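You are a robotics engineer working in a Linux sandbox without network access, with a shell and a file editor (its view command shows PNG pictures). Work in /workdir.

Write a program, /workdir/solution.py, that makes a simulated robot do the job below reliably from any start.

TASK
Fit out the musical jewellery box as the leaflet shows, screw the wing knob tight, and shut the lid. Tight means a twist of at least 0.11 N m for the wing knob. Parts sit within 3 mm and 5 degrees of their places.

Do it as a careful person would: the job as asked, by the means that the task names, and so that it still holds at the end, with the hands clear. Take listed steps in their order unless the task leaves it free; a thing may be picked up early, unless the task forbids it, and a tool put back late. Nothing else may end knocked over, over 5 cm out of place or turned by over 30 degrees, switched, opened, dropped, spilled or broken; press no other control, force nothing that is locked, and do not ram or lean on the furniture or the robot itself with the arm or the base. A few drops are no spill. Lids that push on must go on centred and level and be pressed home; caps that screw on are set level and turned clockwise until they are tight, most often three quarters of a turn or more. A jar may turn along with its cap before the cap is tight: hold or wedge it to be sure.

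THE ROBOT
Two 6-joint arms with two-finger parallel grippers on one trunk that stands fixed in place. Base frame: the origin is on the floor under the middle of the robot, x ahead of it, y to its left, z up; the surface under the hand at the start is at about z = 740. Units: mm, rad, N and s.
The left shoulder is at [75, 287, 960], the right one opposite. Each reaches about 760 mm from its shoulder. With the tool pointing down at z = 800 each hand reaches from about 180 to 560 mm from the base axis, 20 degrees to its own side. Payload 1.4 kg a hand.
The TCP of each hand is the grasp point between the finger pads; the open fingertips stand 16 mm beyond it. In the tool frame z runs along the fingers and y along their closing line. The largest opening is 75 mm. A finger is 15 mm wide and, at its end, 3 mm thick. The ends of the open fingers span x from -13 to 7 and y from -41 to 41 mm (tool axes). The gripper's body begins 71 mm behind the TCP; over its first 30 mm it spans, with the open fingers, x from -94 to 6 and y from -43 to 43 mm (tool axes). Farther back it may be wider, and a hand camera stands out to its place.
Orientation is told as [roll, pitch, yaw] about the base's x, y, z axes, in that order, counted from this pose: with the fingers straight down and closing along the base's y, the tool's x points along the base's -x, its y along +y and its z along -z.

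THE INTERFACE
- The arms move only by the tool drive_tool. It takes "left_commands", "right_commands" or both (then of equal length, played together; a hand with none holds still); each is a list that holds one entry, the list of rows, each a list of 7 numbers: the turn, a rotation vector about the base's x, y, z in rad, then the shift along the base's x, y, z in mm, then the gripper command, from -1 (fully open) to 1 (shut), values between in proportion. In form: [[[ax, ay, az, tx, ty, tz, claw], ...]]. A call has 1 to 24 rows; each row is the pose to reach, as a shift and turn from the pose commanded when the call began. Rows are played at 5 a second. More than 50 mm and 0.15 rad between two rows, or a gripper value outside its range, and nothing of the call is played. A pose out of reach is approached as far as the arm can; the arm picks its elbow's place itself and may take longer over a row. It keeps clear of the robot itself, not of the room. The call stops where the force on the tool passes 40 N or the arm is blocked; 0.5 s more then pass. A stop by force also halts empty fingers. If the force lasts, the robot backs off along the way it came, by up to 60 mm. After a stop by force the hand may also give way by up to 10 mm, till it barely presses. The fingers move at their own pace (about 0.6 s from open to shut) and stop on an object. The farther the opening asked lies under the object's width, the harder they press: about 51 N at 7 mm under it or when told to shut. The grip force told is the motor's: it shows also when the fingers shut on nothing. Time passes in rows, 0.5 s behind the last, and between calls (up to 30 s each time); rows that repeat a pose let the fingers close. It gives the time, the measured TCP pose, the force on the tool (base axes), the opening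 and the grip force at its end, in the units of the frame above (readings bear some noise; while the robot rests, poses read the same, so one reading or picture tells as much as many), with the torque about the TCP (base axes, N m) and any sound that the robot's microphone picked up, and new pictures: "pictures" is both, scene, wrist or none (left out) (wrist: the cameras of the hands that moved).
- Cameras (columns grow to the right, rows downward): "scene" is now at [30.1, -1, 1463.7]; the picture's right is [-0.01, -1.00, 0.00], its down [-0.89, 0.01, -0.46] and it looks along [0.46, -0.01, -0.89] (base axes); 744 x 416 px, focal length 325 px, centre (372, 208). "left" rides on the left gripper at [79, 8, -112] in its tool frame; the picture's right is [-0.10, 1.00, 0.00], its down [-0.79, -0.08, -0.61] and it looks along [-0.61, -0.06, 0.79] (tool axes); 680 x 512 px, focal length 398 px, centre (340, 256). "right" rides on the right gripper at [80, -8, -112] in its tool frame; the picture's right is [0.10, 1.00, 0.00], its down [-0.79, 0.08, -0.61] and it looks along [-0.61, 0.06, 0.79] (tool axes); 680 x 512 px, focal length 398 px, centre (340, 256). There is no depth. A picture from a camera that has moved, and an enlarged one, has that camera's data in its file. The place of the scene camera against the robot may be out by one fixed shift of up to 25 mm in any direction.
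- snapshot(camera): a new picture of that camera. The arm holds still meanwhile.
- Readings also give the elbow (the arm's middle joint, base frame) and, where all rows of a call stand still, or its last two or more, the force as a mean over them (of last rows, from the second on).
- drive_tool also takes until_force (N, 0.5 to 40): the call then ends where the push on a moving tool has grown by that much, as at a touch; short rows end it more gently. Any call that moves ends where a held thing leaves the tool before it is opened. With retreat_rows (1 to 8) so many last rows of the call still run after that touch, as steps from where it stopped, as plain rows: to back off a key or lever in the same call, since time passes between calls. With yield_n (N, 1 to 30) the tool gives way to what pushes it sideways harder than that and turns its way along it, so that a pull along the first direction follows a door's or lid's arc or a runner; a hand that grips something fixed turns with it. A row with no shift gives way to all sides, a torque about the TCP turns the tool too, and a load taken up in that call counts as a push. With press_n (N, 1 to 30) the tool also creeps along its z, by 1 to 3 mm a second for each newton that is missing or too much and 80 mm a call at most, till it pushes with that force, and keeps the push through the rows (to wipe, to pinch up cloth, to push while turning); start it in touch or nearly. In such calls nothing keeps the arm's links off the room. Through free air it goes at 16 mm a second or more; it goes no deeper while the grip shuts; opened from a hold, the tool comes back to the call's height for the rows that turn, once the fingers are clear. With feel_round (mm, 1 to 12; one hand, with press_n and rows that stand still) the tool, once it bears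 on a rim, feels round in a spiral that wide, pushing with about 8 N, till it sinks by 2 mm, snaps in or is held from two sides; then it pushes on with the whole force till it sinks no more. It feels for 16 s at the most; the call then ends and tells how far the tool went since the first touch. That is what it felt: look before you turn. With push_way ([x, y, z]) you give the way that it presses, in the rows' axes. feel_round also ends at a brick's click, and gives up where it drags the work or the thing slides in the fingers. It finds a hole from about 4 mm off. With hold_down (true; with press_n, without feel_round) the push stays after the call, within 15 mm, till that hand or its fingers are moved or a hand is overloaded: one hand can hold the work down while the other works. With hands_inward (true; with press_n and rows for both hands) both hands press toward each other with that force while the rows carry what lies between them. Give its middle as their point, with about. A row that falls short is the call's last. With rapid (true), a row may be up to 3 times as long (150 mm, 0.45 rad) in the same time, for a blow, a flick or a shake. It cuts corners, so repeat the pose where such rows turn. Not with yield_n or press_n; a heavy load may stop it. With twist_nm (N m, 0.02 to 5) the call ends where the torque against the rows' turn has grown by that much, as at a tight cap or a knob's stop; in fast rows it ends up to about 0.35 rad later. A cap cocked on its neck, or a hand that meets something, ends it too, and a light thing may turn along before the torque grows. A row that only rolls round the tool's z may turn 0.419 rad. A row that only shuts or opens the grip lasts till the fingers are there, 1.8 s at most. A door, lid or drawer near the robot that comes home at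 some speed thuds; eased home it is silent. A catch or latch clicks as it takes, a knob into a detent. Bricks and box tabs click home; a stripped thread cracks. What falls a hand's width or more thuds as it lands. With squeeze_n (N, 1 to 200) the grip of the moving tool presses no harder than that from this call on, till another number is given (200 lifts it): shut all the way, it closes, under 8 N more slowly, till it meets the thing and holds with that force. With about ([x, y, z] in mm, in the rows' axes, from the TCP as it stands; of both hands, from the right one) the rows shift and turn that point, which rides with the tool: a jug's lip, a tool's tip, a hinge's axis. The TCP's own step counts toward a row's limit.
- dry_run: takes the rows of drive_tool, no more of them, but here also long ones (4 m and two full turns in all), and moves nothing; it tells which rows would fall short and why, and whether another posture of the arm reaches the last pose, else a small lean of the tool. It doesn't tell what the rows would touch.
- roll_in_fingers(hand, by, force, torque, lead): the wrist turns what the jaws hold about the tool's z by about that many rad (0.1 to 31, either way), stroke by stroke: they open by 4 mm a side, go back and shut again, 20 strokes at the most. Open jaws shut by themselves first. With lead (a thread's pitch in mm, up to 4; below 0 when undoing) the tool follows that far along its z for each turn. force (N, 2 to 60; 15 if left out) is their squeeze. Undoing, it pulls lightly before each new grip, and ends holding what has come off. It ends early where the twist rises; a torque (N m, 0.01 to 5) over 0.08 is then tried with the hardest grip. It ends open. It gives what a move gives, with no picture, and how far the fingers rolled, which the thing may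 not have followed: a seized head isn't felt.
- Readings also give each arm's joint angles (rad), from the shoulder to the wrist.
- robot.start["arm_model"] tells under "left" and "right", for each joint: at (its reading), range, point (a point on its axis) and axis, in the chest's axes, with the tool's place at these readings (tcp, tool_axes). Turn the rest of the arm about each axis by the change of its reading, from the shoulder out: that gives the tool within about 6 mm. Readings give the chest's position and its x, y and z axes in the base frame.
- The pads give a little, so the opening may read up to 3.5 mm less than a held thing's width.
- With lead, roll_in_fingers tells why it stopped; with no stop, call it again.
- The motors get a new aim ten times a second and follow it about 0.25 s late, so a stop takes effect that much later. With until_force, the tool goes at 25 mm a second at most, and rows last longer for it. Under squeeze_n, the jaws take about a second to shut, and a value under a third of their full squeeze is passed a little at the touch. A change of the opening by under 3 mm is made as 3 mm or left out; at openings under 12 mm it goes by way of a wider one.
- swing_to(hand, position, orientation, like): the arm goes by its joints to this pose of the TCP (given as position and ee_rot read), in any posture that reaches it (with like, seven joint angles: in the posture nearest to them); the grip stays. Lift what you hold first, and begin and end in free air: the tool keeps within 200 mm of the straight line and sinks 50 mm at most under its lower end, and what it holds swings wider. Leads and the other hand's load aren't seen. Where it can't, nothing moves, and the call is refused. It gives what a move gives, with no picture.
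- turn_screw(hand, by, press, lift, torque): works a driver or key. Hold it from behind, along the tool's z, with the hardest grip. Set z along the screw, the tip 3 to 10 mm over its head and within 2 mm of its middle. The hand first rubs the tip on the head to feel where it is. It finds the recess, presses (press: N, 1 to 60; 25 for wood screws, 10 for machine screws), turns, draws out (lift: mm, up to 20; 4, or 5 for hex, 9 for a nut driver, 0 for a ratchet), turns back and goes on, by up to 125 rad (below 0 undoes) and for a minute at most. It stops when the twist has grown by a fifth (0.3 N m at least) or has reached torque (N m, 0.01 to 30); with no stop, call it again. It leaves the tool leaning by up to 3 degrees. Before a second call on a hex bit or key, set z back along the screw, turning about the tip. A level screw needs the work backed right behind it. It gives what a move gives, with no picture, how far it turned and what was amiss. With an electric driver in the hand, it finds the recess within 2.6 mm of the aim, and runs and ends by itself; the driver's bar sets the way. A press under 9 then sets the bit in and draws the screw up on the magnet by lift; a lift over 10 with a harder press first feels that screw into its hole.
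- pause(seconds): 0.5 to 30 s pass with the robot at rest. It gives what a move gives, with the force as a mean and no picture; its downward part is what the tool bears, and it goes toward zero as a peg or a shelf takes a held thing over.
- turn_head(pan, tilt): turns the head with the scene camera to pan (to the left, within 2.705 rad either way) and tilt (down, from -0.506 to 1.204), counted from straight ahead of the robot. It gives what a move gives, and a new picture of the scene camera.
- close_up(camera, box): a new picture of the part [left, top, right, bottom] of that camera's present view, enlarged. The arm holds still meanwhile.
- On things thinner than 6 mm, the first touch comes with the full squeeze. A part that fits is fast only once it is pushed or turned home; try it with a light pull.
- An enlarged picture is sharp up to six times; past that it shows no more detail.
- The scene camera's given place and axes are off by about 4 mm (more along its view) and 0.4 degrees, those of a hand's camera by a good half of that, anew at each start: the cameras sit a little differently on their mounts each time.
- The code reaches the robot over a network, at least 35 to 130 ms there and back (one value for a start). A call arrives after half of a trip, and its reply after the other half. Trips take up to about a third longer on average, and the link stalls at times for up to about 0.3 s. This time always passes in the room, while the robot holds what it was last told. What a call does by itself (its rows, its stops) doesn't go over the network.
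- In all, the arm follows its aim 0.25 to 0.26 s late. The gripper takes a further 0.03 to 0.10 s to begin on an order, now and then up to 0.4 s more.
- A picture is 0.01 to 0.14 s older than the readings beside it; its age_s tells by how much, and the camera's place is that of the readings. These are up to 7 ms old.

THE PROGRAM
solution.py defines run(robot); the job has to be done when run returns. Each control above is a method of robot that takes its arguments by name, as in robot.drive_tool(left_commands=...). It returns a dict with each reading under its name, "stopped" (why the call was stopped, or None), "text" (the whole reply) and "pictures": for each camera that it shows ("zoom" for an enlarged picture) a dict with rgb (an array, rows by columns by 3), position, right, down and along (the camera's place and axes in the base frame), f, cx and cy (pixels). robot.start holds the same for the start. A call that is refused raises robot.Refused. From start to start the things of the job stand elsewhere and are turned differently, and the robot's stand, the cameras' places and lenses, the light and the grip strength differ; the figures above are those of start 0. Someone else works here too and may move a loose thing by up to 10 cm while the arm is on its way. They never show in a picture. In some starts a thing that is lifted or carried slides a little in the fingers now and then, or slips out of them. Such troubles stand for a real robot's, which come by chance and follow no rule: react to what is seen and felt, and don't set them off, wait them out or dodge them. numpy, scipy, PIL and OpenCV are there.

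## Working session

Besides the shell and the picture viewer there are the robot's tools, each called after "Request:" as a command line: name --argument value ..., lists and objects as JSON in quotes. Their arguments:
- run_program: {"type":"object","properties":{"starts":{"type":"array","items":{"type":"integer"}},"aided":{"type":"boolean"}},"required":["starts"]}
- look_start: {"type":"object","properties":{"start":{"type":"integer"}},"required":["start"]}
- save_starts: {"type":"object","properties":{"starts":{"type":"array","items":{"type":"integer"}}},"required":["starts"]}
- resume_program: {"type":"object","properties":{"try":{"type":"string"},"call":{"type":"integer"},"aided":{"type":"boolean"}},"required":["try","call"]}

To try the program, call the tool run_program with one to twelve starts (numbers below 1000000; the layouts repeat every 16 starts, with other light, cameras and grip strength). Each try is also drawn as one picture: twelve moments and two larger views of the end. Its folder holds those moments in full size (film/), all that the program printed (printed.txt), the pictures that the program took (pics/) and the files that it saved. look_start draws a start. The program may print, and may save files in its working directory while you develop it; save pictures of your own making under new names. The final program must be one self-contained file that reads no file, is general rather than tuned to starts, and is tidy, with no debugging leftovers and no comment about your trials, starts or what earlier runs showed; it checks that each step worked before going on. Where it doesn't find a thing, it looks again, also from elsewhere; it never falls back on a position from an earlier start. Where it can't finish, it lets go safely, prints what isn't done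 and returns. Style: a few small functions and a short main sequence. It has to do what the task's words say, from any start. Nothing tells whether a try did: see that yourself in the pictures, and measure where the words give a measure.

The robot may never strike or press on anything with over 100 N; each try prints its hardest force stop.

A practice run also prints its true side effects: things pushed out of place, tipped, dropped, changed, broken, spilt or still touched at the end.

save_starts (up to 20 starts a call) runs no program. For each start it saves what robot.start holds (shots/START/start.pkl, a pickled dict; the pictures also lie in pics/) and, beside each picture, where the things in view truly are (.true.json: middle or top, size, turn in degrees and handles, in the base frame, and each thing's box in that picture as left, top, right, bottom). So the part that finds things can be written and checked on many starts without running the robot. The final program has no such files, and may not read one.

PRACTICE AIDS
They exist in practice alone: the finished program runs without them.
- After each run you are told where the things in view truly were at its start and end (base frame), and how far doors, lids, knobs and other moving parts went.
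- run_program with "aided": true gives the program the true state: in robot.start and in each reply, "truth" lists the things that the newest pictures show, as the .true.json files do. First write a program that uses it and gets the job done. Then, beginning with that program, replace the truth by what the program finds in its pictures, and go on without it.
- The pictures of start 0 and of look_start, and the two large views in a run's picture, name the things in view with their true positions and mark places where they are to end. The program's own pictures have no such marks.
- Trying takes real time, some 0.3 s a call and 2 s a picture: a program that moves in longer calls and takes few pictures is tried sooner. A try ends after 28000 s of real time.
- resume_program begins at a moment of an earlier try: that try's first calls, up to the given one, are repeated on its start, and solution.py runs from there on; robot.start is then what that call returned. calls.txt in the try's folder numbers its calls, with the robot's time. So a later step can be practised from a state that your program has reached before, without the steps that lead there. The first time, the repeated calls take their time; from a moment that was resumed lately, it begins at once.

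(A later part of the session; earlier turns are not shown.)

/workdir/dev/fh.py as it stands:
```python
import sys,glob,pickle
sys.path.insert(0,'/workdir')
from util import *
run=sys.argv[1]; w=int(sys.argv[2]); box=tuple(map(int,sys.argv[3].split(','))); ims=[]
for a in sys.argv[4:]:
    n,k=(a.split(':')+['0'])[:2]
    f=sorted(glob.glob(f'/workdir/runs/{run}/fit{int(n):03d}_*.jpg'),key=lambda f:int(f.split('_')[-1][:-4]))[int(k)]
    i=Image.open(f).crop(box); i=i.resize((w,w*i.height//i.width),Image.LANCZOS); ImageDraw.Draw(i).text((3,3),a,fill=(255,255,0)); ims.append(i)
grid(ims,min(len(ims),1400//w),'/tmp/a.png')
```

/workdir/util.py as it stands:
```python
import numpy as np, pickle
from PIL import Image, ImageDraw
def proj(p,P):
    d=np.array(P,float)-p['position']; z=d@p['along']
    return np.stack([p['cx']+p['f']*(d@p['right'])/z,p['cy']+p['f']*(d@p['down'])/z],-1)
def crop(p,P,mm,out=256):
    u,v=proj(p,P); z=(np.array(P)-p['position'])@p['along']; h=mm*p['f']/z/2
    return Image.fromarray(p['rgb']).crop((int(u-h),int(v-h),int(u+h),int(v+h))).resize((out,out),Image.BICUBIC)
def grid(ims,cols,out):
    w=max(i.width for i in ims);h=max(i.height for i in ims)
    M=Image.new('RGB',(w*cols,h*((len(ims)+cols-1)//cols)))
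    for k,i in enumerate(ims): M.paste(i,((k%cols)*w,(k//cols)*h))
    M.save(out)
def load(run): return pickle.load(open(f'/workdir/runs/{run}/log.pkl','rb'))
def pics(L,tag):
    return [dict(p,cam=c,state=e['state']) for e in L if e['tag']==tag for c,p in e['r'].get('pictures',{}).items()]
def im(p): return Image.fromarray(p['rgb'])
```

```bash
cd /workdir && cat src/d_models.py src/e_arm.py; python3 dev/fh.py 050_start139 460 140,0,680,400 284:0 289:1 300:1 325:1
```

```text
# ---------------------------------------------------------------- the gripper and the kit

TIP = 15.7
FINGER = ((TIP, -5.9, 6.2, 2.68), (-14.1, -27.6, 8.5, 6.1), (-51.3, -51.3, 8.5, 21.5), (-69, -64, 8.5, 21.6))
RAIL = block(-94, 4, -58, 58, -80, -66)
LENS = Shape([lathe([(35, -165), (55, -135), (55, -95), (35, -65)], 80, 0, 8)], 15)  # the room that the robot keeps round a camera


def fingers(gap, sections=FINGER):
    """Both fingers in the tool frame, from their sections: z, least x, greatest x and thickness."""
    rings = [[(x, gap / 2 + y, z) for x, y in ((a, 0), (b, 0), (b, thick), (a, 0.8 * thick))]
             for z, a, b, thick in sections]
    return [np.array(p + q) * (1, side, 1) for side in (1, -1) for p, q in zip(rings, rings[1:])]


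@cache
def gripper(gap):
    """The fingers, and with some room to spare the rail, the wrist and the camera."""
    return Shape(fingers(gap) + [block(-96, 11, -gap / 2 - 26, gap / 2 + 26, -80, -66), block(-98, 10, -58, 58, -108, -76),
                                 lathe([(42, -108), (62, -140), (62, -240)], -44, 0, 10),
                                 block(0, 108, -25, 25, -142, -106)], step=8)


HINGE = move(0, 67.45, 34)
BOX = Shape([block(-105, 105, -60, 60, 0, 6)]
            + [block(-112, 112, 60 * s, 67 * s, 0, 34) for s in BOTH]
            + [block(105 * s, 112 * s, -60, 60, 0, 34) for s in BOTH]
            + [block(a, b, 57 * s, 60 * s, 6, 31) for s in BOTH for a, b in ((-102, -38.2), (-31.8, 31.8), (38.2, 102))]
            + [block(102 * s, 105 * s, 3.2 * t, 60 * t, 6, 31) for s in BOTH for t in BOTH]
            + [lathe([(2.3, 6), (2.3, 13.3), (1.5, 17.3)], 21 * s, 37.5, 12) for s in BOTH]
            + [lathe([(1.8, 71.3 * s - 10), (1.8, 71.3 * s + 10)], 35, 67, 12)[:, ::-1] for s in BOTH], step=3)
LID = Shape([block(-112, 112, a, b, 0, 33) for a, b in ((-134.45, -127.55), (-7.3, -0.45))]
            + [block(105 * s, 112 * s, -127.55, -7.3, 0, 33) for s in BOTH]
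            + [block(-105, 105, a, b, 29.6, 33) for a, b in ((-127.55, -117.6), (-17.5, -7.3))]
            + [block(95.2 * s, 105 * s, -117.6, -17.5, 29.6, 33) for s in BOTH], step=4)


def lid_at(angle):
    return HINGE @ turn('x', -angle)


@cache
def with_lid(angle):
    return joined((BOX, move()), (LID, lid_at(angle)))


OPEN_BOX = with_lid(np.pi)
CONTENTS = Shape([block(-104, 104, -59, 59, 0, 37.5), block(-14, 14, 24, 51, 37.5, 60)], 10)
LONG_DIVIDER = Shape([plank([(-102.8, 0), (102.8, 0), (104.6, 1.8), (104.6, 12.5), (-104.6, 12.5), (-104.6, 1.8)]),
                      plank([(31.9, 12.5), (31.9, 23.5), (30.7, 26), (-30.7, 26), (-31.9, 23.5), (-31.9, 12.5)])]
                     + [plank([(38.1, 12.5), (104.6, 12.5), (104.6, 26), (39.3, 26), (38.1, 23.5)]) * (s, 1, 1)
                        for s in BOTH], step=1.5)
SHORT_DIVIDER = Shape([plank([(-59.5, 13.3), (59.5, 13.3), (59.5, 26), (-59.5, 26)])]
                      + [plank([(3, 0), (57.7, 0), (59.5, 1.8), (59.5, 13.3), (3, 13.3)]) * (s, 1, 1) for s in BOTH],
                      step=1.5)
RACK = Shape([block(-45, 45, -62.5, 62.5, 0, 8)]
             + [block(-45, 45, y + 3.1 * s, y + 9.1 * s, 8, 15) for y in (-45, 0, 45) for s in BOTH], step=3)
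MOVEMENT = Shape([slab(56, 44, 2, [(0, 0), (0, 4)], 2), lathe([(13, 4), (13, 22), (12, 23)], 0, 8),
                  lathe([(2.55, 23), (2.55, 34), (1.7, 35)], 0, 8, 12),
                  lathe([(5.55, -16.7), (5.55, 16.7)], 11.7, -14.4, 16)[:, ::-1]]
                 + [disc(3, 21 * s, 8, 4) for s in BOTH]
                 + [block(18.9 * s, 23.1 * s, -20, -9, 4, 22.9) for s in BOTH], step=1.5)
COVER = Shape([slab(62, 52.4, 2.2, [(0, 0), (0, 4.8)], 2), disc(3.4, 0, 8, 4.8)], step=1.5)
KNOB = Shape([lathe([(6, 0), (6, 12), (5, 13)]), disc(2.85, 0, 0, -0.05, 12), block(-8.5, 8.5, -2, 2, 13.1, 22)]
             + [lathe([(7.5, -2.03), (7.5, 2.03)], 8.5 * s, 18.5)[:, [0, 2, 1]] for s in BOTH], step=1)
ROLL = Shape([slab(20.7, 53, 2, [(0, 0), (0, 17.6)], 2), slab(20.7, 53.3, 9.5, [(0, 17.6)] + rounding(6, 31.5, 1), 3)],
             step=1.5, crease=170)
PILLOW = Shape([slab(62, 49, 8.8, rounding(6.1, 0, -1) + rounding(5.8, 34, 1), 3)], step=2)
PAD = Shape([slab(62, 51.8, 1, [(0, 0), (0, 29.2)], 2)]
            + [disc(1.95, 14.2 * i, 13.2 * j, 29.6, 8) for i in (-1.5, -0.5, 0.5, 1.5) for j in (-1, 0, 1)], step=2)
REST = Shape([slab(130, 60, 1.5, [(0, 0), (0, 5)], 1)], step=3)
LEAFLET = Shape([np.array([(x, y + k, z) for x in (-210, 210) for y, z in ((0, 0), (130, 265)) for k in (0, 4)], float)],
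                step=5)
STAND = Shape([block(-200, 167, -430, 430, 805, 875)] + [lathe([(65, 875), (65, 1020)], 60, 300 * s, 12) for s in BOTH],
              step=15)


# ---------------------------------------------------------------- the arms

SIDE = {'left': -1, 'right': 1}
LOW = np.array([-2.58, -1.53, 0.42, -1.535, 0.035, -2.059])
HIGH = np.array([3.01, 2.05, 3.05, 1.535, 3.106, 2.059])
STRETCHED = np.cos(LOW[2] - np.arctan2(60, 245))  # the cosine of the elbow's least bend
SLACK = np.array([0.0065, 0.018, 0.019, 0.015, 0.013, 0.014])  # rad by which friction holds a joint back
JOLT = np.array([0.003, 0.038, 0.022, 0.022, 0.016, 0.016])  # rad that a short jerk needs to stir a joint
YIELD = np.array([0.12, 0.6, 0.55, 0.55, 0.35, 0.45])  # the share of the rest of the jerk that the joint then moves
STIFFNESS = np.array([80e3, 80e3, 80e3, 10e3, 10e3, 10e3])  # N mm to the rad
WRIST_TO_TCP = move(44, 0, 166.25)


def links(side, q):
    """The frames of the elbow, the forearm's end, the wrist and the tool."""
    s = SIDE[side]
    elbow = move(60, -300 * s, 960) @ turn('z', s * q[0]) @ move(20) @ turn('y', q[1]) @ move(z=264) @ turn('y', q[2])
    forearm = elbow @ move(-60, 0, 245)
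    wrist = forearm @ turn('y', q[3]) @ move(z=74) @ turn('x', s * (q[4] - np.pi / 2)) @ turn('z', s * q[5])
    return elbow, forearm, wrist, wrist @ WRIST_TO_TCP


def forward(side, q):
    return links(side, q)[-1]


def wrist_angles(side, swing, T):
    """The pitch of the whole arm and the last two joint angles that give the tool the orientation of T."""
    s, B = SIDE[side], turn('z', -swing) @ T
    return (np.arctan2(B[0, 2], B[2, 2]) % (2 * np.pi), np.pi / 2 - s * np.arcsin(np.clip(B[1, 2], -1, 1)),
            s * np.arctan2(B[1, 0], B[1, 1]))


def joints(side, T):
    """The joint angles for a tool pose; out of reach, the elbow comes out below its range."""
    s, forearm = SIDE[side], np.hypot(60, 245)
    wrist = (T @ inv(WRIST_TO_TCP))[:3, 3] - (60, -300 * s, 960)
    swing = np.arctan2(wrist[1], wrist[0])
    pitch, lean, roll = wrist_angles(side, swing, T)
    out, up = np.hypot(*wrist[:2]) - 20 - 74 * np.sin(pitch), wrist[2] - 74 * np.cos(pitch)
    c = (out ** 2 + up ** 2 - 264 ** 2 - forearm ** 2) / (2 * 264 * forearm)
    bend = np.arccos(np.clip(c, -1, STRETCHED))
    shoulder = np.arctan2(out, up) - np.arctan2(forearm * np.sin(bend), 264 + forearm * np.cos(bend))
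    elbow = bend + np.arctan2(60, 245)
    return np.array([s * swing, shoulder, elbow - 3 * max(c - STRETCHED, 0), pitch - shoulder - elbow, lean, roll])


def leeway(q):
    """How far the joints are from their limits; a stretched arm and a wrist that is bent square count as at theirs."""
    return float(min((q - LOW).min(), (HIGH - q).min(), (q[2] - 0.55) / 2, (1.45 - abs(q[4] - np.pi / 2)) / 2))


def levers(side, q, point=move()):
    """For each joint, the shift and turn that it gives a point of the tool."""
    return np.array([between(forward(side, q) @ point, forward(side, q + d) @ point) for d in 1e-5 * np.eye(6)]) / 1e-5


def strain(side, q, force):
    """By how much the joints have to be aimed past q for the tool to push with this force."""
    return levers(side, q)[:, :3] @ force / STIFFNESS
```

View /tmp/a.png

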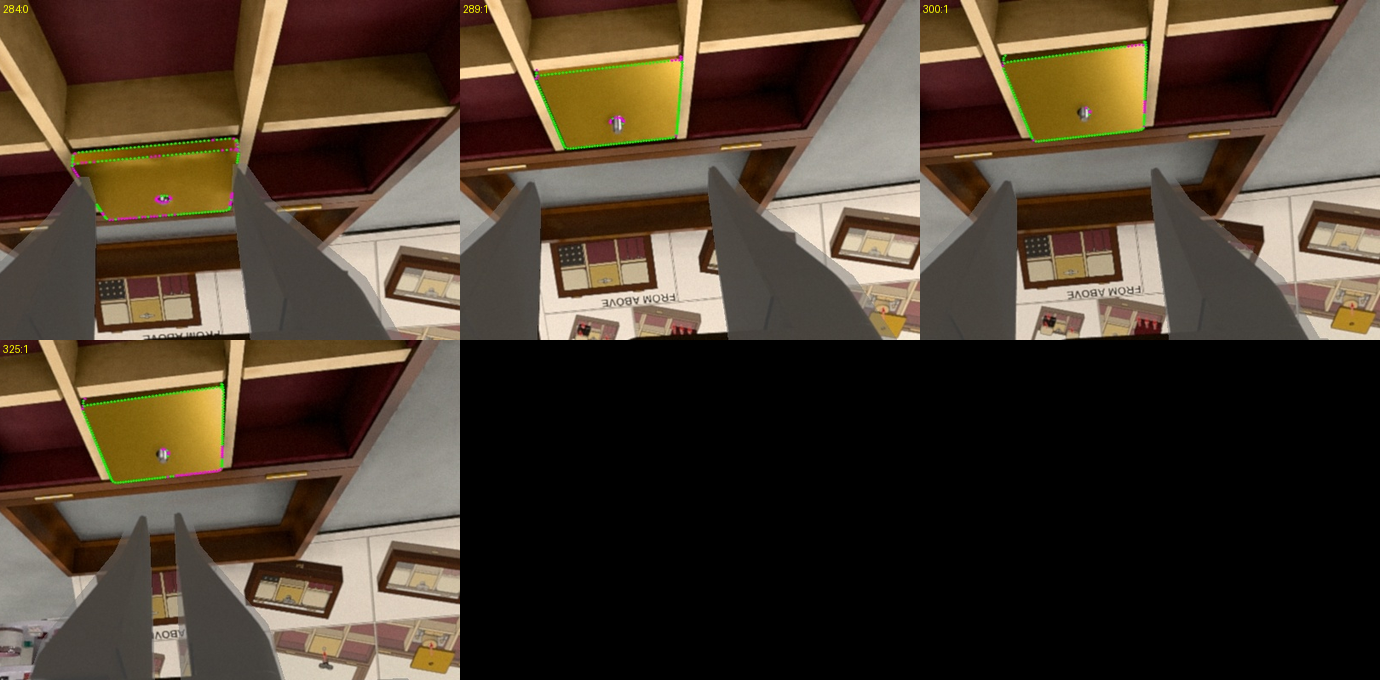

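```bash
cd /workdir && sed -n '/STEP fit the ring roll/,$p' runs/050_start133/notes.txt | grep -vE " (held|aims|CHECKPOINT) " | cut -c1-150 | sed -n 1,112p
```

```text
1112 1579s STEP fit the ring roll
1112 1579s way ring roll 3.99 [('right', 0, 53, 75, 0), ('right', 0, 53, 69, 10)]
1116 1587s sight ring roll 0.90 [-4.8 1.3 0.6 0.7 -0.4 0.0]
1118 1589s sight ring roll 0.88 [0.3 0.0 0.5 0.1 -0.0 0.0]
1126 1598s seize 42.20 53
1129 1602s way ring roll 4.23 [('right', False, 53, 0, 0), ('right', 1, 53, 60, 9)]
1132 1610s sight box 0.68 [4.0 -1.6 0.3 -1.0 -0.4 -0.3]
1135 1614s sight box 0.68 [-0.5 0.6 0.3 -0.1 0.0 -0.0]
1145 1626s peck [3.8 3.9 9.6 1.2 -1.1 -0.0] [-4.2 -4.5 -9.0 -1.5 1.2 0.0] 0.40 [0.0, 0.01, -0.01]
1146 1628s down 0 [-2.7 -2.6 9.0 -0.4 0.3 -0.3] [-0.01, 0.06, 0.04]
1148 1628s sight box 0.66 [-0.2 0.1 0.2 0.1 -0.2 -0.0]
1148 1628s release [-2.1 -3.1 9.5 -0.5 0.5 -0.4]
1153 1635s sight box 0.71 [-1.4 -0.2 0.3 -0.2 -0.1 0.6]
1153 1635s inspect ring roll 0.64 [-0.2 0.0 0.1 0.3 -0.7 -0.4]
1153 1635s proud 0.46
1153 1635s STEP fit the ring roll
1153 1635s way ring roll 9.64 [('right', 20, 20.7, 52.7, 0), ('right', 20, 20.7, 36.7, 0)]
1157 1648s sight ring roll 0.62 [-2.2 -1.8 1.0 -0.0 0.1 2.0]
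1159 1650s sight ring roll 0.54 [0.5 0.1 0.2 -0.0 0.0 0.3]
1164 1656s seize 17.20 20.70
1167 1660s slid 0.27 0.53 [-8.0 -0.1 -0.2 0.5 -0.7 0.1]
1167 1660s way ring roll 8.17 [('right', False, 20.7, 0, 0), ('right', 21, 20.7, 36.7, 13)]
1170 1670s sight box 0.69 [-2.1 -0.6 -0.4 0.1 0.6 0.0]
1173 1674s slid 0.46 0.51 [3.7 -0.2 1.4 0.0 -3.8 -0.1]
1173 1674s sight box 0.73 [1.2 -1.4 0.1 0.0 -0.0 -0.2]
1178 1682s peck [6.0 3.7 12.1 0.5 -0.9 -0.1] [-2.3 -1.2 -4.6 -1.0 1.6 0.0] 2.10 [-0.03, 0.04, 0.02]
1179 1682s slid 0.49 0.53 [3.7 -0.0 1.4 -0.2 -3.3 -0.2]
1179 1682s sight box 0.75 [-1.4 1.3 0.3 0.1 0.1 0.2]
1179 1682s miss 1 [-2.16  3.68 -5.1 ] [-1.12  0.6   0.  ]
1179 1682s miss -1 [-2.15  3.74 -4.81] [-1.16  0.78  0.  ]
1181 1685s slid 0.45 0.48 [3.4 -0.1 1.3 -0.1 -4.7 -0.2]
1181 1685s sight box 0.71 [0.4 0.6 0.2 0.1 -0.1 0.0]
1192 1698s peck [3.7 2.0 7.4 1.0 -2.0 -0.1] [-1.9 -1.1 -4.0 0.1 -0.4 -0.0] 2.50 [-0.02, 0.07, -0.03]
1193 1698s sight box 0.71 [-0.4 -0.4 -0.3 -0.0 0.1 0.0]
1193 1698s miss 1 [ 0.4   2.02 -3.32] [0.39 0.4  0.  ]
1193 1698s miss -1 [ 0.4   1.91 -3.39] [0.4  0.31 0.  ]
1195 1701s slid 0.48 0.47 [3.4 0.1 1.3 -0.2 -4.4 -0.3]
1195 1701s sight box 0.69 [0.2 0.6 0.0 -0.0 -0.0 0.1]
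1208 1716s peck [-1.4 -0.5 5.0 2.0 -3.7 -0.3] [-3.8 -2.1 -3.3 1.5 -3.0 -0.2] 3.10 [-0.01, 0.03, 0.02]
1209 1716s sight box 0.66 [-0.2 -0.4 0.1 0.1 -0.0 -0.1]
1209 1716s miss 1 [-0.99  3.37 -3.58] [-0.31  1.6   0.  ]
1209 1716s miss -1 [-0.99  3.41 -3.88] [-0.24  1.4   0.  ]
1211 1720s slid 0.47 0.48 [2.6 -0.1 0.6 0.1 -6.7 -0.3]
1211 1720s sight box 0.66 [0.3 0.2 0.2 -0.0 0.0 0.0]
1224 1735s peck [0.6 -0.2 5.0 1.4 -2.6 -0.1] [-2.6 -2.2 -3.9 0.7 -1.6 -0.1] 3.20 [0.01, 0.03, -0.01]
1225 1735s sight box 0.68 [0.1 -1.2 -0.2 0.1 -0.1 -0.1]
1225 1735s miss 1 [-0.52  3.44 -3.92] [0.08 2.19 0.  ]
1225 1735s miss -1 [-0.52  3.26 -3.98] [0.16 2.06 0.  ]
1227 1738s slid 0.46 0.49 [3.1 -0.1 1.0 -0.1 -4.8 0.2]
1227 1738s sight box 0.66 [-0.1 1.3 -0.0 0.1 -0.0 0.1]
1240 1754s peck [0.8 0.4 3.8 1.3 -2.3 -0.2] [-3.0 -1.5 -4.6 0.6 -1.3 -0.0] 2.90 [-0.01, 0.03, -0.03]
1241 1754s sight box 0.67 [-0.4 -0.4 -0.0 -0.0 0.1 0.1]
1241 1754s miss 1 [-0.76  3.16 -4.68] [0.16 2.33 0.  ]
1241 1754s miss -1 [-0.76  3.23 -4.77] [0.26 2.16 0.  ]
1243 1757s slid 0.44 0.50 [3.2 -0.1 0.5 0.0 -4.8 -0.3]
1243 1757s sight box 0.68 [0.6 0.3 -0.1 0.0 -0.1 0.0]
1256 1772s peck [0.5 0.4 4.8 1.5 -2.9 -0.2] [-3.5 -1.8 -4.3 0.9 -1.8 -0.2] 3.40 [-0.01, 0.0, -0.01]
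1257 1772s sight box 0.67 [-0.4 -0.3 -0.2 -0.0 0.1 -0.1]
1257 1772s miss 1 [-1.21  3.13 -4.13] [-0.29  2.98  0.  ]
1257 1772s miss -1 [-1.21  3.21 -4.29] [-0.16  2.76  0.  ]
1259 1776s slid 0.49 0.50 [2.1 -0.1 -0.4 0.0 -1.5 -0.3]
1259 1776s sight box 0.68 [0.4 0.1 0.2 0.0 -0.1 -0.1]
1272 1791s peck [1.5 1.1 6.1 1.5 -2.6 -0.2] [-4.4 -2.3 -4.8 0.4 -1.0 -0.1] 2.40 [-0.03, 0.01, 0.0]
1273 1791s sight box 0.70 [-0.8 -0.1 0.1 0.1 -0.0 0.1]
1273 1791s miss 1 [-1.27  3.19 -4.69] [-0.47  3.22  0.  ]
1273 1791s miss -1 [-1.27  3.42 -4.73] [-0.33  3.17  0.  ]
1275 1794s slid 0.40 0.47 [2.8 -0.1 0.5 0.1 -5.9 -0.2]
1275 1794s sight box 0.68 [0.9 0.1 -0.0 -0.0 -0.0 -0.1]
1288 1809s peck [-0.4 -0.5 4.7 1.6 -2.8 -0.3] [-3.9 -2.7 -5.0 0.9 -1.9 -0.2] 4.00 [-0.02, 0.04, 0.0]
1289 1809s sight box 0.67 [-0.4 -0.7 -0.2 -0.0 0.1 -0.0]
1289 1809s miss 1 [-1.08  3.04 -4.64] [-0.48  3.45  0.  ]
1289 1809s miss -1 [-1.08  3.14 -4.86] [-0.29  3.25  0.  ]
1291 1812s slid 0.46 0.53 [3.5 -0.0 0.6 0.1 -3.8 -0.3]
1291 1812s sight box 0.67 [0.2 0.8 0.1 -0.0 -0.0 0.0]
1304 1827s peck [0.9 0.6 4.3 1.6 -3.0 -0.3] [-4.4 -2.4 -5.2 0.7 -1.4 -0.2] 2.10 [-0.04, 0.03, 0.01]
1305 1829s down 0 [0.4 1.7 15.9 0.2 -0.6 -0.2] [0.03, -0.05, -0.04]
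1307 1830s sight box 0.71 [0.1 -0.8 0.1 -0.2 0.1 0.0]
1307 1830s release [-3.6 2.7 17.2 0.4 -1.3 -0.0]
1312 1836s sight box 0.69 [0.1 0.7 0.2 -0.2 0.0 -0.0]
1312 1836s inspect ring roll 0.42 [0.9 1.3 2.4 -0.7 0.6 -0.1]
1312 1836s proud 2.77
1312 1836s STEP fit the ring roll
1312 1836s way ring roll 3.99 [('right', 0, 53, 75, 0), ('right', 0, 53, 69, 10)]
1316 1848s sight ring roll 0.87 [-0.9 -2.2 0.9 0.5 -0.8 0.2]
1318 1850s sight ring roll 0.87 [-0.0 0.6 0.5 0.1 -0.1 -0.0]
1323 1856s seize 43.00 53
1326 1859s way ring roll 3.84 [('right', False, 53, 0, 0), ('right', 1, 53, 69, 10)]
1329 1870s sight box 0.69 [8.0 -2.3 0.1 -0.6 -0.3 0.0]
1332 1875s sight box 0.69 [0.1 -0.3 -0.4 0.0 -0.1 -0.1]
1338 1882s peck [5.2 5.0 11.8 1.5 -1.3 -0.2] [-1.3 -0.7 -7.4 -0.6 0.7 -0.1] 1.50 [-0.01, 0.0, 0.01]
1339 1884s down 0 [-1.8 -0.8 9.1 0.3 -0.0 -0.0] [-0.01, 0.05, 0.0]
1341 1885s slid 0.37 0.39 [1.0 -0.1 -1.2 -0.2 -0.2 -0.0]
1341 1885s sight box 0.70 [-1.0 0.7 0.2 0.4 0.1 0.5]
1341 1885s release [-0.5 -0.2 7.8 -0.7 -0.2 -0.9]
1346 1892s sight box 0.70 [-1.9 0.5 -0.1 0.1 0.0 0.7]
1346 1892s inspect ring roll 0.71 [0.0 -0.6 -0.3 0.3 -0.1 -0.3]
1346 1892s proud -0.21
1346 1892s STEP fit the earring pad
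1346 1892s way earring pad 3.98 [('right', 0, 51.8, 75, 0), ('right', 0, 51.8, 67.8, 10)]
1350 1902s sight earring pad 0.80 [-0.5 -1.0 0.2 -0.8 0.7 -0.0]
1352 1905s sight earring pad 0.77 [0.4 1.0 0.8 -0.0 -0.0 0.3]
1359 1913s seize 39.60 51.80
1362 1916s way earring pad 4.45 [('right', False, 51.8, 0, 0), ('right', 0, 51.8, 67.8, 11)]
1365 1923s sight box 0.65 [-3.7 0.2 -2.0 0.3 -0.1 -0.3]
1368 1927s sight box 0.68 [-0.5 0.5 0.0 0.0 -0.1 0.2]
1373 1934s peck [7.0 3.2 11.6 0.9 -2.1 -0.2] [-7.1 -2.3 -8.8 -0.7 2.0 -0.2] 1.60 [-0.02, 0.06, 0.03]
1374 1936s down 0 [-5.3 -1.6 10.3 -0.2 0.6 -0.1] [0.02, 0.12, 0.02]
1376 1937s sight box 0.70 [-0.3 -0.4 -0.2 0.0 -0.0 -0.1]
1376 1937s release [-5.1 -0.9 10.3 0.1 0.8 -0.1]
1381 1943s sight box 0.71 [0.3 0.6 0.1 0.1 0.2 -0.0]
1381 1943s inspect earring pad 0.78 [-0.6 -0.9 -0.3 -0.9 -0.7 -0.0]
1381 1943s proud 0.41
```

```bash
cd /workdir && python3 dev/fh.py 050_start133 460 100,0,640,400 1167:0 1173:0 1305:-1 1307:0 1312:1 1346:1 2>&1 | tail -1; ls runs/050_start133/fit13[01]* | tr '\n' ' '; python3 dev/fh.py 050_start133 460 100,0,640,400 1167:0 1173:0 1289:0 1307:0 1312:1 1346:1
```

```text
IndexError: list index out of range
runs/050_start133/fit1307_494.jpg runs/050_start133/fit1307_495.jpg runs/050_start133/fit130_56.jpg runs/050_start133/fit130_57.jpg runs/050_start133/fit130_58.jpg runs/050_start133/fit1312_496.jpg runs/050_start133/fit1312_497.jpg runs/050_start133/fit1316_498.jpg runs/050_start133/fit1318_499.jpg 
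```

View /tmp/a.png

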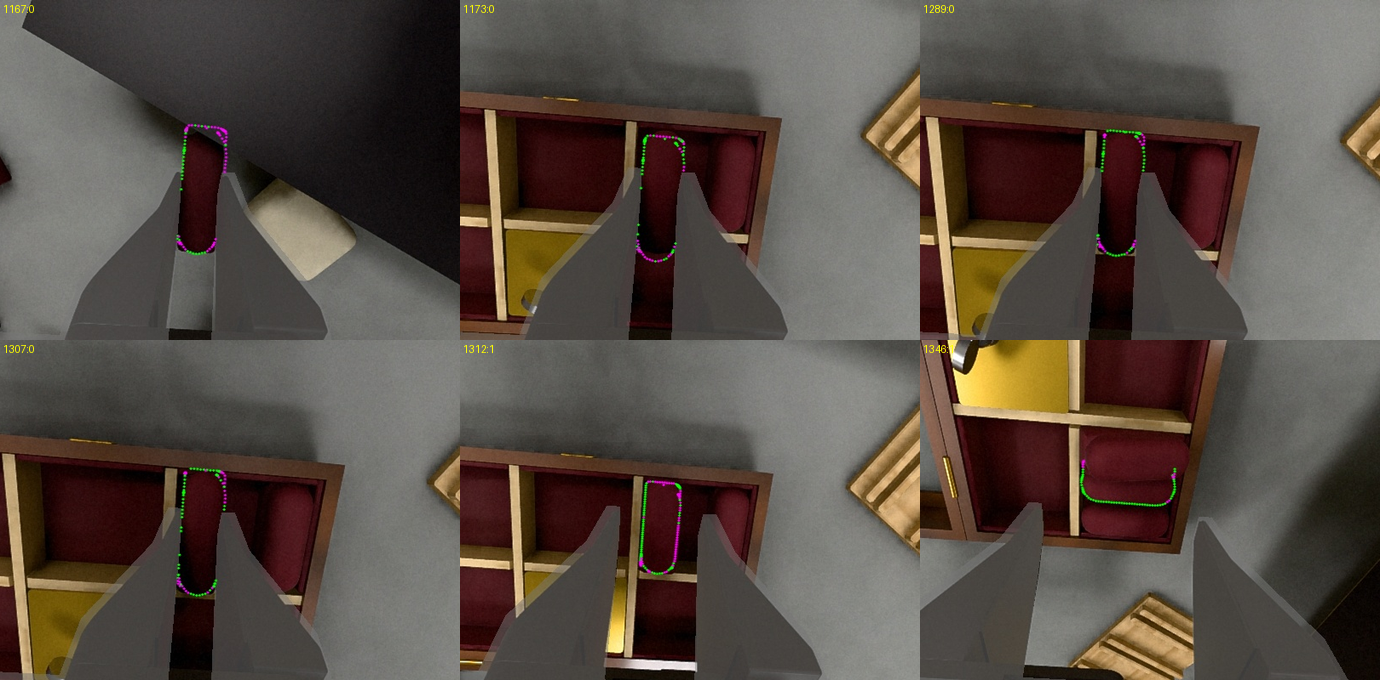

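```bash
cd /workdir && sed -n '/STEP fit the ring roll/,$p' runs/050_start136/notes.txt | grep -vE " (aims|CHECKPOINT|sight box|miss -1) " | cut -c1-150 | sed -n 1,125p
```

```text
813 1368s STEP fit the ring roll
813 1368s way ring roll 10.12 [('right', 10, 20.7, 52.7, 0), ('right', 10, 20.7, 36.7, 17)]
819 1385s sight ring roll 0.85 [-4.6 -1.3 4.1 -0.2 0.3 -0.6]
821 1387s sight ring roll 0.88 [0.1 0.5 -0.6 -0.0 0.0 -0.2]
829 1397s seize 17.20 20.70
832 1401s held 0.87 [-0.9 0.1 -0.4 -0.0 0.2 -0.1]
832 1401s way ring roll 9.87 [('right', False, 20.7, 0, 0), ('right', 10, 20.7, 36.7, 17)]
835 1410s held 0.68 [-0.8 -0.0 -0.7 0.0 0.1 -0.2]
838 1414s held 0.68 [-1.0 0.0 -0.5 0.0 -0.0 -0.3]
847 1425s peck [2.4 4.3 9.8 1.2 -0.9 -0.1] [-0.8 0.1 -2.4 -0.4 0.2 0.0] 3.80 [-0.05, 0.06, -0.01]
848 1425s held 0.78 [-0.3 0.0 -0.9 0.1 1.2 -0.2]
848 1425s miss 1 [ 0.31  0.89 -1.8 ] [0.9  0.06 0.  ]
850 1428s held 0.64 [-0.3 0.0 -1.0 0.0 1.1 -0.1]
855 1435s peck [1.7 2.5 5.2 0.6 -0.3 0.0] [-0.8 -0.8 -2.8 -0.5 0.4 -0.0] 3.40 [-0.03, 0.06, -0.01]
856 1435s held 0.77 [-0.1 0.0 -1.1 0.0 1.2 -0.1]
856 1435s miss 1 [-0.6   0.67 -1.84] [0.54 0.11 0.  ]
858 1438s held 0.68 [-0.3 0.0 -1.0 0.0 0.8 -0.1]
865 1447s peck [2.7 3.3 8.6 1.3 -0.9 -0.0] [-0.5 -2.3 -3.5 -0.3 0.2 -0.1] 4.30 [-0.02, 0.06, -0.02]
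866 1447s held 0.78 [-0.1 0.0 -1.2 0.1 1.3 -0.1]
866 1447s miss 1 [-1.94  0.4  -2.48] [-0.83 -0.17  0.  ]
868 1450s held 0.66 [-0.4 0.0 -0.9 0.0 0.7 -0.0]
877 1462s peck [1.9 3.3 7.2 1.4 -0.9 -0.1] [-1.2 -0.5 -3.1 0.0 0.0 0.0] 4.00 [0.0, 0.06, -0.03]
878 1462s held 0.78 [0.1 0.0 -1.3 0.1 1.4 -0.1]
878 1462s miss 1 [ 1.03  0.98 -1.83] [1.1  0.57 0.  ]
880 1465s held 0.65 [-0.1 0.1 -1.1 0.0 0.6 -0.1]
892 1479s peck [2.3 2.7 7.6 1.2 -0.8 -0.1] [-1.6 -2.2 -4.1 -0.6 0.3 -0.0] 3.00 [-0.03, 0.06, 0.01]
893 1479s held 0.77 [0.1 0.1 -1.3 -0.0 1.2 -0.1]
893 1479s miss 1 [-1.77  0.72 -2.81] [-0.3   0.49  0.  ]
895 1482s held 0.62 [-0.1 0.1 -1.1 0.0 0.7 -0.2]
900 1489s peck [1.8 2.5 6.6 1.2 -0.9 -0.0] [-1.6 -2.0 -3.4 -0.3 0.1 0.1] 4.10 [-0.01, 0.06, -0.01]
901 1489s held 0.75 [0.1 0.0 -1.5 0.0 1.2 -0.0]
901 1489s miss 1 [-0.56  1.03 -2.07] [0.16 1.24 0.  ]
903 1492s held 0.61 [-0.1 0.1 -1.2 0.0 0.7 -0.2]
905 1496s peck [2.1 2.8 7.0 1.3 -0.9 -0.1] [-1.7 -2.2 -5.1 -0.4 0.2 -0.1] 3.60 [-0.02, 0.08, -0.04]
906 1496s held 0.76 [0.3 0.0 -1.6 0.1 1.1 -0.1]
906 1496s miss 1 [-2.13  0.06 -3.84] [-0.74 -0.07  0.  ]
908 1500s held 0.61 [-0.1 0.0 -1.1 0.0 0.5 -0.1]
911 1504s peck [2.1 2.4 6.3 1.4 -1.0 0.0] [-1.4 -2.2 -4.4 -0.2 -0.0 0.0] 2.90 [-0.01, 0.03, 0.0]
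912 1504s held 0.76 [0.1 0.0 -1.4 -0.0 1.1 -0.0]
912 1504s miss 1 [-0.94  0.65 -3.01] [-0.35  0.33  0.  ]
914 1508s held 0.63 [-0.1 0.0 -1.3 0.0 0.8 -0.1]
919 1515s peck [2.7 3.4 8.2 1.3 -1.0 -0.0] [-1.3 -2.2 -4.5 -0.4 0.2 0.1] 2.80 [-0.07, 0.04, -0.01]
920 1515s held 0.75 [0.2 0.0 -1.5 0.0 1.1 -0.1]
920 1515s miss 1 [-0.47  0.42 -3.32] [0.01 0.21 0.  ]
922 1518s held 0.64 [-0.0 0.0 -1.4 0.1 0.6 -0.1]
929 1527s peck [2.3 3.4 8.2 1.2 -0.8 -0.2] [-1.5 -2.0 -4.0 -0.5 0.3 -0.1] 3.70 [-0.02, 0.05, -0.03]
930 1527s held 0.78 [0.1 0.1 -1.5 0.0 0.8 -0.1]
930 1527s miss 1 [-0.69  0.48 -3.38] [0.04 0.17 0.  ]
932 1530s held 0.63 [-0.0 0.1 -1.3 0.1 0.4 -0.2]
938 1538s peck [2.4 3.8 8.1 1.4 -1.0 -0.1] [-1.3 -1.9 -5.7 -0.4 0.2 -0.0] 1.90 [-0.04, 0.03, -0.01]
939 1540s down 0 [-0.2 0.9 18.4 0.4 -0.3 -0.1] [0.05, 0.02, 0.08]
941 1540s held 0.60 [-0.2 -0.0 -1.3 0.1 0.8 -0.1]
941 1540s release [1.3 0.0 19.1 -0.1 0.1 -0.4]
946 1547s inspect ring roll 0.74 [0.7 -1.4 -0.4 0.3 0.7 -0.1]
946 1547s proud -0.10
946 1547s STEP fit the ring roll
946 1547s way ring roll 9.02 [('left', 10, 53, 75, 0), ('left', 10, 53, 69, 10)]
952 1568s sight ring roll 0.87 [-1.5 3.5 -1.4 0.5 -1.0 -2.1]
954 1571s sight ring roll 0.90 [0.2 -0.7 0.4 0.1 0.0 -0.4]
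971 1589s seize 43.90 53
974 1593s slid 0.16 0.34 [-6.4 -0.0 -2.3 -0.1 -1.4 0.9]
974 1593s held 0.16 [-1.4 -0.0 -1.1 -0.1 0.5 0.1]
974 1593s TROUBLE the ring roll has slipped
976 1595s slid 0.23 0.30 [-4.1 -0.0 -3.2 -0.3 0.1 1.2]
976 1595s held 0.23 [-3.8 0.0 -1.2 0.0 0.5 -0.1]
991 1615s peck [0.4 5.5 9.1 0.3 -2.3 -1.5] [-11.5 9.5 -6.2 0.6 0.3 -1.6] 0.90 [0.01, 0.06, -0.03]
1006 1625s survey []
1016 1644s learn left 0.69 [-1.1 2.5 -0.7 0.3 0.5 0.1]
1022 1660s learn right 0.69 [-1.0 2.0 -1.8 0.5 -0.2 -0.0]
1022 1660s way ring roll 4.74 [('left', 0, 53, 75, 0), ('left', 0, 53, 69, 10)]
1034 1684s sight ring roll 0.90 [-3.1 1.2 -1.4 0.3 -0.6 1.9]
1036 1686s sight ring roll 0.90 [0.2 1.3 0.3 0.1 -0.1 -0.0]
1053 1705s seize 44.60 53
1056 1709s slid 0.11 0.88 [-12.9 -0.1 -6.6 0.0 2.7 -0.1]
1056 1709s held 0.88 [0.0 0.0 0.0 0.0 0.0 0.0]
1056 1709s way ring roll 7.14 [('left', False, 53, 0, 0), ('left', 3, 53, 69, 0)]
1058 1724s held 0.85 [0.1 -0.0 -0.1 0.0 0.1 0.0]
1072 1741s peck [-10.2 19.7 -0.0 -3.1 -4.3 -2.4] [-10.1 19.8 -1.2 -3.8 -4.3 -2.9] 6.60 [-0.04, 0.16, 0.03]
1076 1746s way ring roll 4.91 [('left', 0, 53, 75, 0), ('left', 0, 53, 69, 10)]
1080 1756s sight ring roll 0.82 [-2.7 -2.9 -1.9 -0.6 0.9 -0.7]
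1082 1758s sight ring roll 0.85 [-1.0 -1.1 0.1 -0.1 0.1 0.1]
1097 1778s seize 0.70 53
1097 1778s TROUBLE the fingers missed the ring roll
1111 1791s survey []
1115 1804s learn left 0.69 [2.0 1.5 1.3 0.5 -0.5 0.2]
1121 1820s learn right 0.70 [0.4 -0.1 0.1 -0.1 -0.1 0.1]
1121 1820s way ring roll 4.04 [('left', 0, 53, 75, 0), ('left', 0, 53, 69, 10)]
1127 1840s sight ring roll 0.88 [-3.6 1.4 -1.6 0.9 -0.2 -0.3]
1129 1842s sight ring roll 0.90 [0.6 0.8 0.0 0.1 -0.1 -0.1]
1139 1854s seize 43.20 53
1142 1857s held 0.90 [-2.7 -0.2 -1.2 0.0 -0.3 0.2]
1142 1857s way ring roll 4.54 [('left', False, 53, 0, 0), ('left', 0, 53, 69, 11)]
1145 1869s held 0.86 [-2.7 -0.2 -1.2 -0.0 -0.2 0.1]
1148 1874s held 0.71 [-2.5 -0.2 -1.2 -0.0 0.1 -0.0]
1161 1889s peck [-5.6 16.5 -7.1 -7.6 -4.4 -0.4] [-4.1 17.0 -10.4 -8.0 -4.8 -0.7] 0.70 [-0.05, -0.01, 0.02]
1162 1892s down 0 [-0.1 3.6 12.3 -0.7 -0.6 -0.1] [-0.02, -0.03, -0.05]
1164 1893s held 0.81 [-2.6 -0.1 -2.0 -0.1 -1.4 0.0]
1164 1893s release [-3.5 13.2 6.4 -0.9 -0.4 0.2]
1172 1906s hemmed 48.20 69
1180 1915s inspect ring roll 0.36 [-0.6 -1.8 4.9 1.0 -0.3 -0.1]
1180 1915s proud 5.27
1185 1929s pressed [-0.75 -2.41  5.11] [-0.08  0.87 -1.44]
1190 1934s inspect ring roll 0.32 [0.9 -1.5 3.7 0.8 0.2 -0.3]
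1190 1934s proud 3.83
1202 1969s rummage ring roll 0.55 [-40.7 34.0 31.1 -44.2 130.7 114.7]
1202 1969s way ring roll inf None
1202 1969s way ring roll inf None
1202 1969s way ring roll inf None
1202 1969s TROUBLE no hand can take the ring roll
1215 2016s rummage ring roll 0.50 [-46.6 56.3 4.5 -1.2 6.3 -179.8]
1215 2016s way ring roll inf None
1215 2016s way ring roll inf None
1215 2016s way ring roll inf None
1215 2016s TROUBLE no hand can take the ring roll
1225 2053s rummage ring roll 0.56 [-48.9 55.3 5.1 -2.1 -0.6 179.9]
1225 2053s way ring roll inf None
1225 2053s way ring roll inf None
1225 2053s way ring roll inf None
1225 2053s TROUBLE no hand can take the ring roll
1238 2104s rummage ring roll 0.47 [-47.6 53.4 10.2 -9.2 -6.0 -0.1]
1238 2104s way ring roll inf None
1238 2104s way ring roll inf None
1238 2104s way ring roll inf None
1238 2104s TROUBLE no hand can take the ring roll
```

```bash
cd /workdir && cat dev/tools.py | head -60; cat dev/pk.py; cat src/a_geom.py
```

```text
import sys,glob,pickle,os,time
sys.path.insert(0,'/workdir')
from PIL import Image, ImageDraw
from util import grid,load,pics
def overlay(view,items,scale=1,color=None):
    img=cv2.resize(view.rgb,None,fx=scale,fy=scale,interpolation=cv2.INTER_CUBIC).copy()
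    for shape,T in items:
        _,_,uv,nm=outline(view,shape,T)
        if not len(uv): continue
        off,w=match_edges(view,uv,nm,2)
        for p,o,ww in zip(uv,off,w):
            c=color or ((0,255,0) if ww>0.2 and abs(o)<1 else (255,0,255))
            cv2.circle(img,tuple(np.round(((p+.5)*scale-.5)*16).astype(int).tolist()),12,c,-1,cv2.LINE_AA,4)
    return Image.fromarray(img)
def toolpose(st,h):
    T=move(*st[h+'_position']); T[:3,:3]=Rotation.from_euler('xyz',st[h+'_ee_rot']).as_matrix(); return T@DOWN
def calibrate(build,par,free,groups,rounds=(4,3,3,2,2),step=2.0,crease=35,spread=(50,50,50,.2,.2,.2)):
    """groups: list of [views,T]; refines the named dimensions together with the poses"""
    from scipy.optimize import least_squares
    par=dict(par)
    for reach in rounds:
        S=Shape(build(**par),step,crease); obs=[]
        for g in groups:
            if len(g)==2: g+=[g[1].copy(),spread]
            g[1]=refine(g[0],S,g[1],g[3],(reach,reach),prior=g[2])[0]
            o=[]
            for v in g[0]:
                idx,_,uv,nm=outline(v,S,g[1])
                if not len(uv): continue
                off,w=match_edges(v,uv,nm,reach); o.append((v,idx,uv+nm*off[:,None],nm,np.sqrt(w)))
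            obs.append(o)
        def res(x):
            C=np.vstack(build(**{**par,**dict(zip(free,x))})); P=C[S.ends[:,0]]*(1-S.share)+C[S.ends[:,1]]*S.share
            out=[(x[:len(free)]-x0[:len(free)])*0.5]
            for k,(g,o) in enumerate(zip(groups,obs)):
                d=x[len(free)+6*k:][:6]; T=nudge(g[1],d); out.append(np.repeat(between(g[2],T)/np.array(g[3])/10,100))
                out+=[((v.project(apply(T,P[idx]))-q)*nm).sum(1)*w for v,idx,q,nm,w in o]
            return np.concatenate(out)
        x0=np.r_[[par[f] for f in free],np.zeros(6*len(groups))]
        s=least_squares(res,x0,loss='cauchy',f_scale=0.25*reach,max_nfev=8,x_scale='jac')
        par.update(zip(free,s.x))
        for k,g in enumerate(groups): g[1]=nudge(g[1],s.x[len(free)+6*k:][:6])
    print({k:round(float(v),2) for k,v in par.items()},'rms',np.median(np.abs(s.fun)).round(2))
    return par
np.set_printoptions(suppress=True,linewidth=200,precision=2)
def dd(d): return np.r_[d[:3],d[3:]/DEG].round(2)

def note(*a): pass

def refit(run,k):
    F=pickle.load(open(f'/workdir/runs/{run}/fits.pkl','rb'))[k]; rgb=cv2.imdecode(F['rgb'],1); P=F['pose']
    v=View(dict(rgb=rgb,f=F['f'],cx=F['centre'][0]+.5,cy=F['centre'][1]+.5,position=P[:3,3],right=P[:3,0],down=P[:3,1],along=P[:3,2]))
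    v.mask=np.unpackbits(F['mask'])[:v.mask.size].reshape(v.mask.shape)>0; v.blockers=[(Shape(b,50),M,m) for b,M,m in F['blockers']]
    return v,F
import sys,glob,pickle,re,numpy as np
for run in sum((sorted(glob.glob('/workdir/runs/%s_*'%a)) for a in sys.argv[1:]),[]):
    L=pickle.load(open(run+'/log.pkl','rb')); lines=open(run+'/notes.txt').read().split('\n'); kind='';side='right'; out={}
    for i,l in enumerate(lines):
        w=l.split()
        if len(w)<3: continue
        if w[2]=='STEP': kind=w[-1][:3] if w[-1]!='divider' else w[-2][:3]
        if w[2]=='peck' and kind!='kno' and int(w[0])<=len(L):
            c=L[int(w[0])-1]; side=[k for k in c['kw'] if 'commands' in k][0].split('_')[0]
            t=np.hypot(*c['r'][side+'_torque'][:2]); F=c['r'][side+'_contact_force'][2]; h=float(re.findall(r'\[(.*?)\]',l)[1].split()[2])
            acc=lines[i+1].split()[2]=='down'
            out.setdefault(kind,[]).append('%s%.0f/%.0f/%.2f'%('*' if acc else '',h,F,t))
    print(run[-11:],' | '.join(k+' '+' '.join(v[-5:]) for k,v in out.items()))
from dataclasses import dataclass, replace
from functools import cache, partial
from itertools import islice, pairwise, product, takewhile

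import cv2
import numpy as np
from scipy import ndimage
from scipy.spatial import ConvexHull
from scipy.spatial.distance import cdist
from scipy.spatial.transform import Rotation

TABLE = 740.0
DEG = np.pi / 180
BOTH = (1, -1)


# ---------------------------------------------------------------- poses

def move(x=0.0, y=0.0, z=0.0):
    T = np.eye(4)
    T[:3, 3] = x, y, z
    return T


def turn(axis, angle):
    i, j = {'x': (1, 2), 'y': (2, 0), 'z': (0, 1)}[axis]
    T = np.eye(4)
    T[i, i] = T[j, j] = np.cos(angle)
    T[j, i], T[i, j] = np.sin(angle), -np.sin(angle)
    return T


def inv(T):
    M = np.eye(4)
    M[:3, :3], M[:3, 3] = T[:3, :3].T, -T[:3, :3].T @ T[:3, 3]
    return M


def apply(T, points):
    return np.asarray(points, float) @ T[:3, :3].T + T[:3, 3]


def nudge(T, d):
    """T shifted by d[:3] and turned about its own origin by d[3:], both in the outer axes."""
    M = T.copy()
    M[:3, :3] = Rotation.from_rotvec(d[3:]).as_matrix() @ T[:3, :3]
    M[:3, 3] += d[:3]
    return M


def between(A, B):
    """The nudge that takes A to B."""
    return np.r_[B[:3, 3] - A[:3, 3], Rotation.from_matrix(B[:3, :3] @ A[:3, :3].T).as_rotvec()]


def raised(T, height):
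    return move(z=height) @ T


def heading(T):
    return np.arctan2(T[1, 0], T[0, 0])


def flat(x, y, yaw, z=TABLE):
    return move(x, y, z) @ turn('z', yaw)


def norm(v):
    return float(np.linalg.norm(v))


DOWN = turn('y', np.pi)
```

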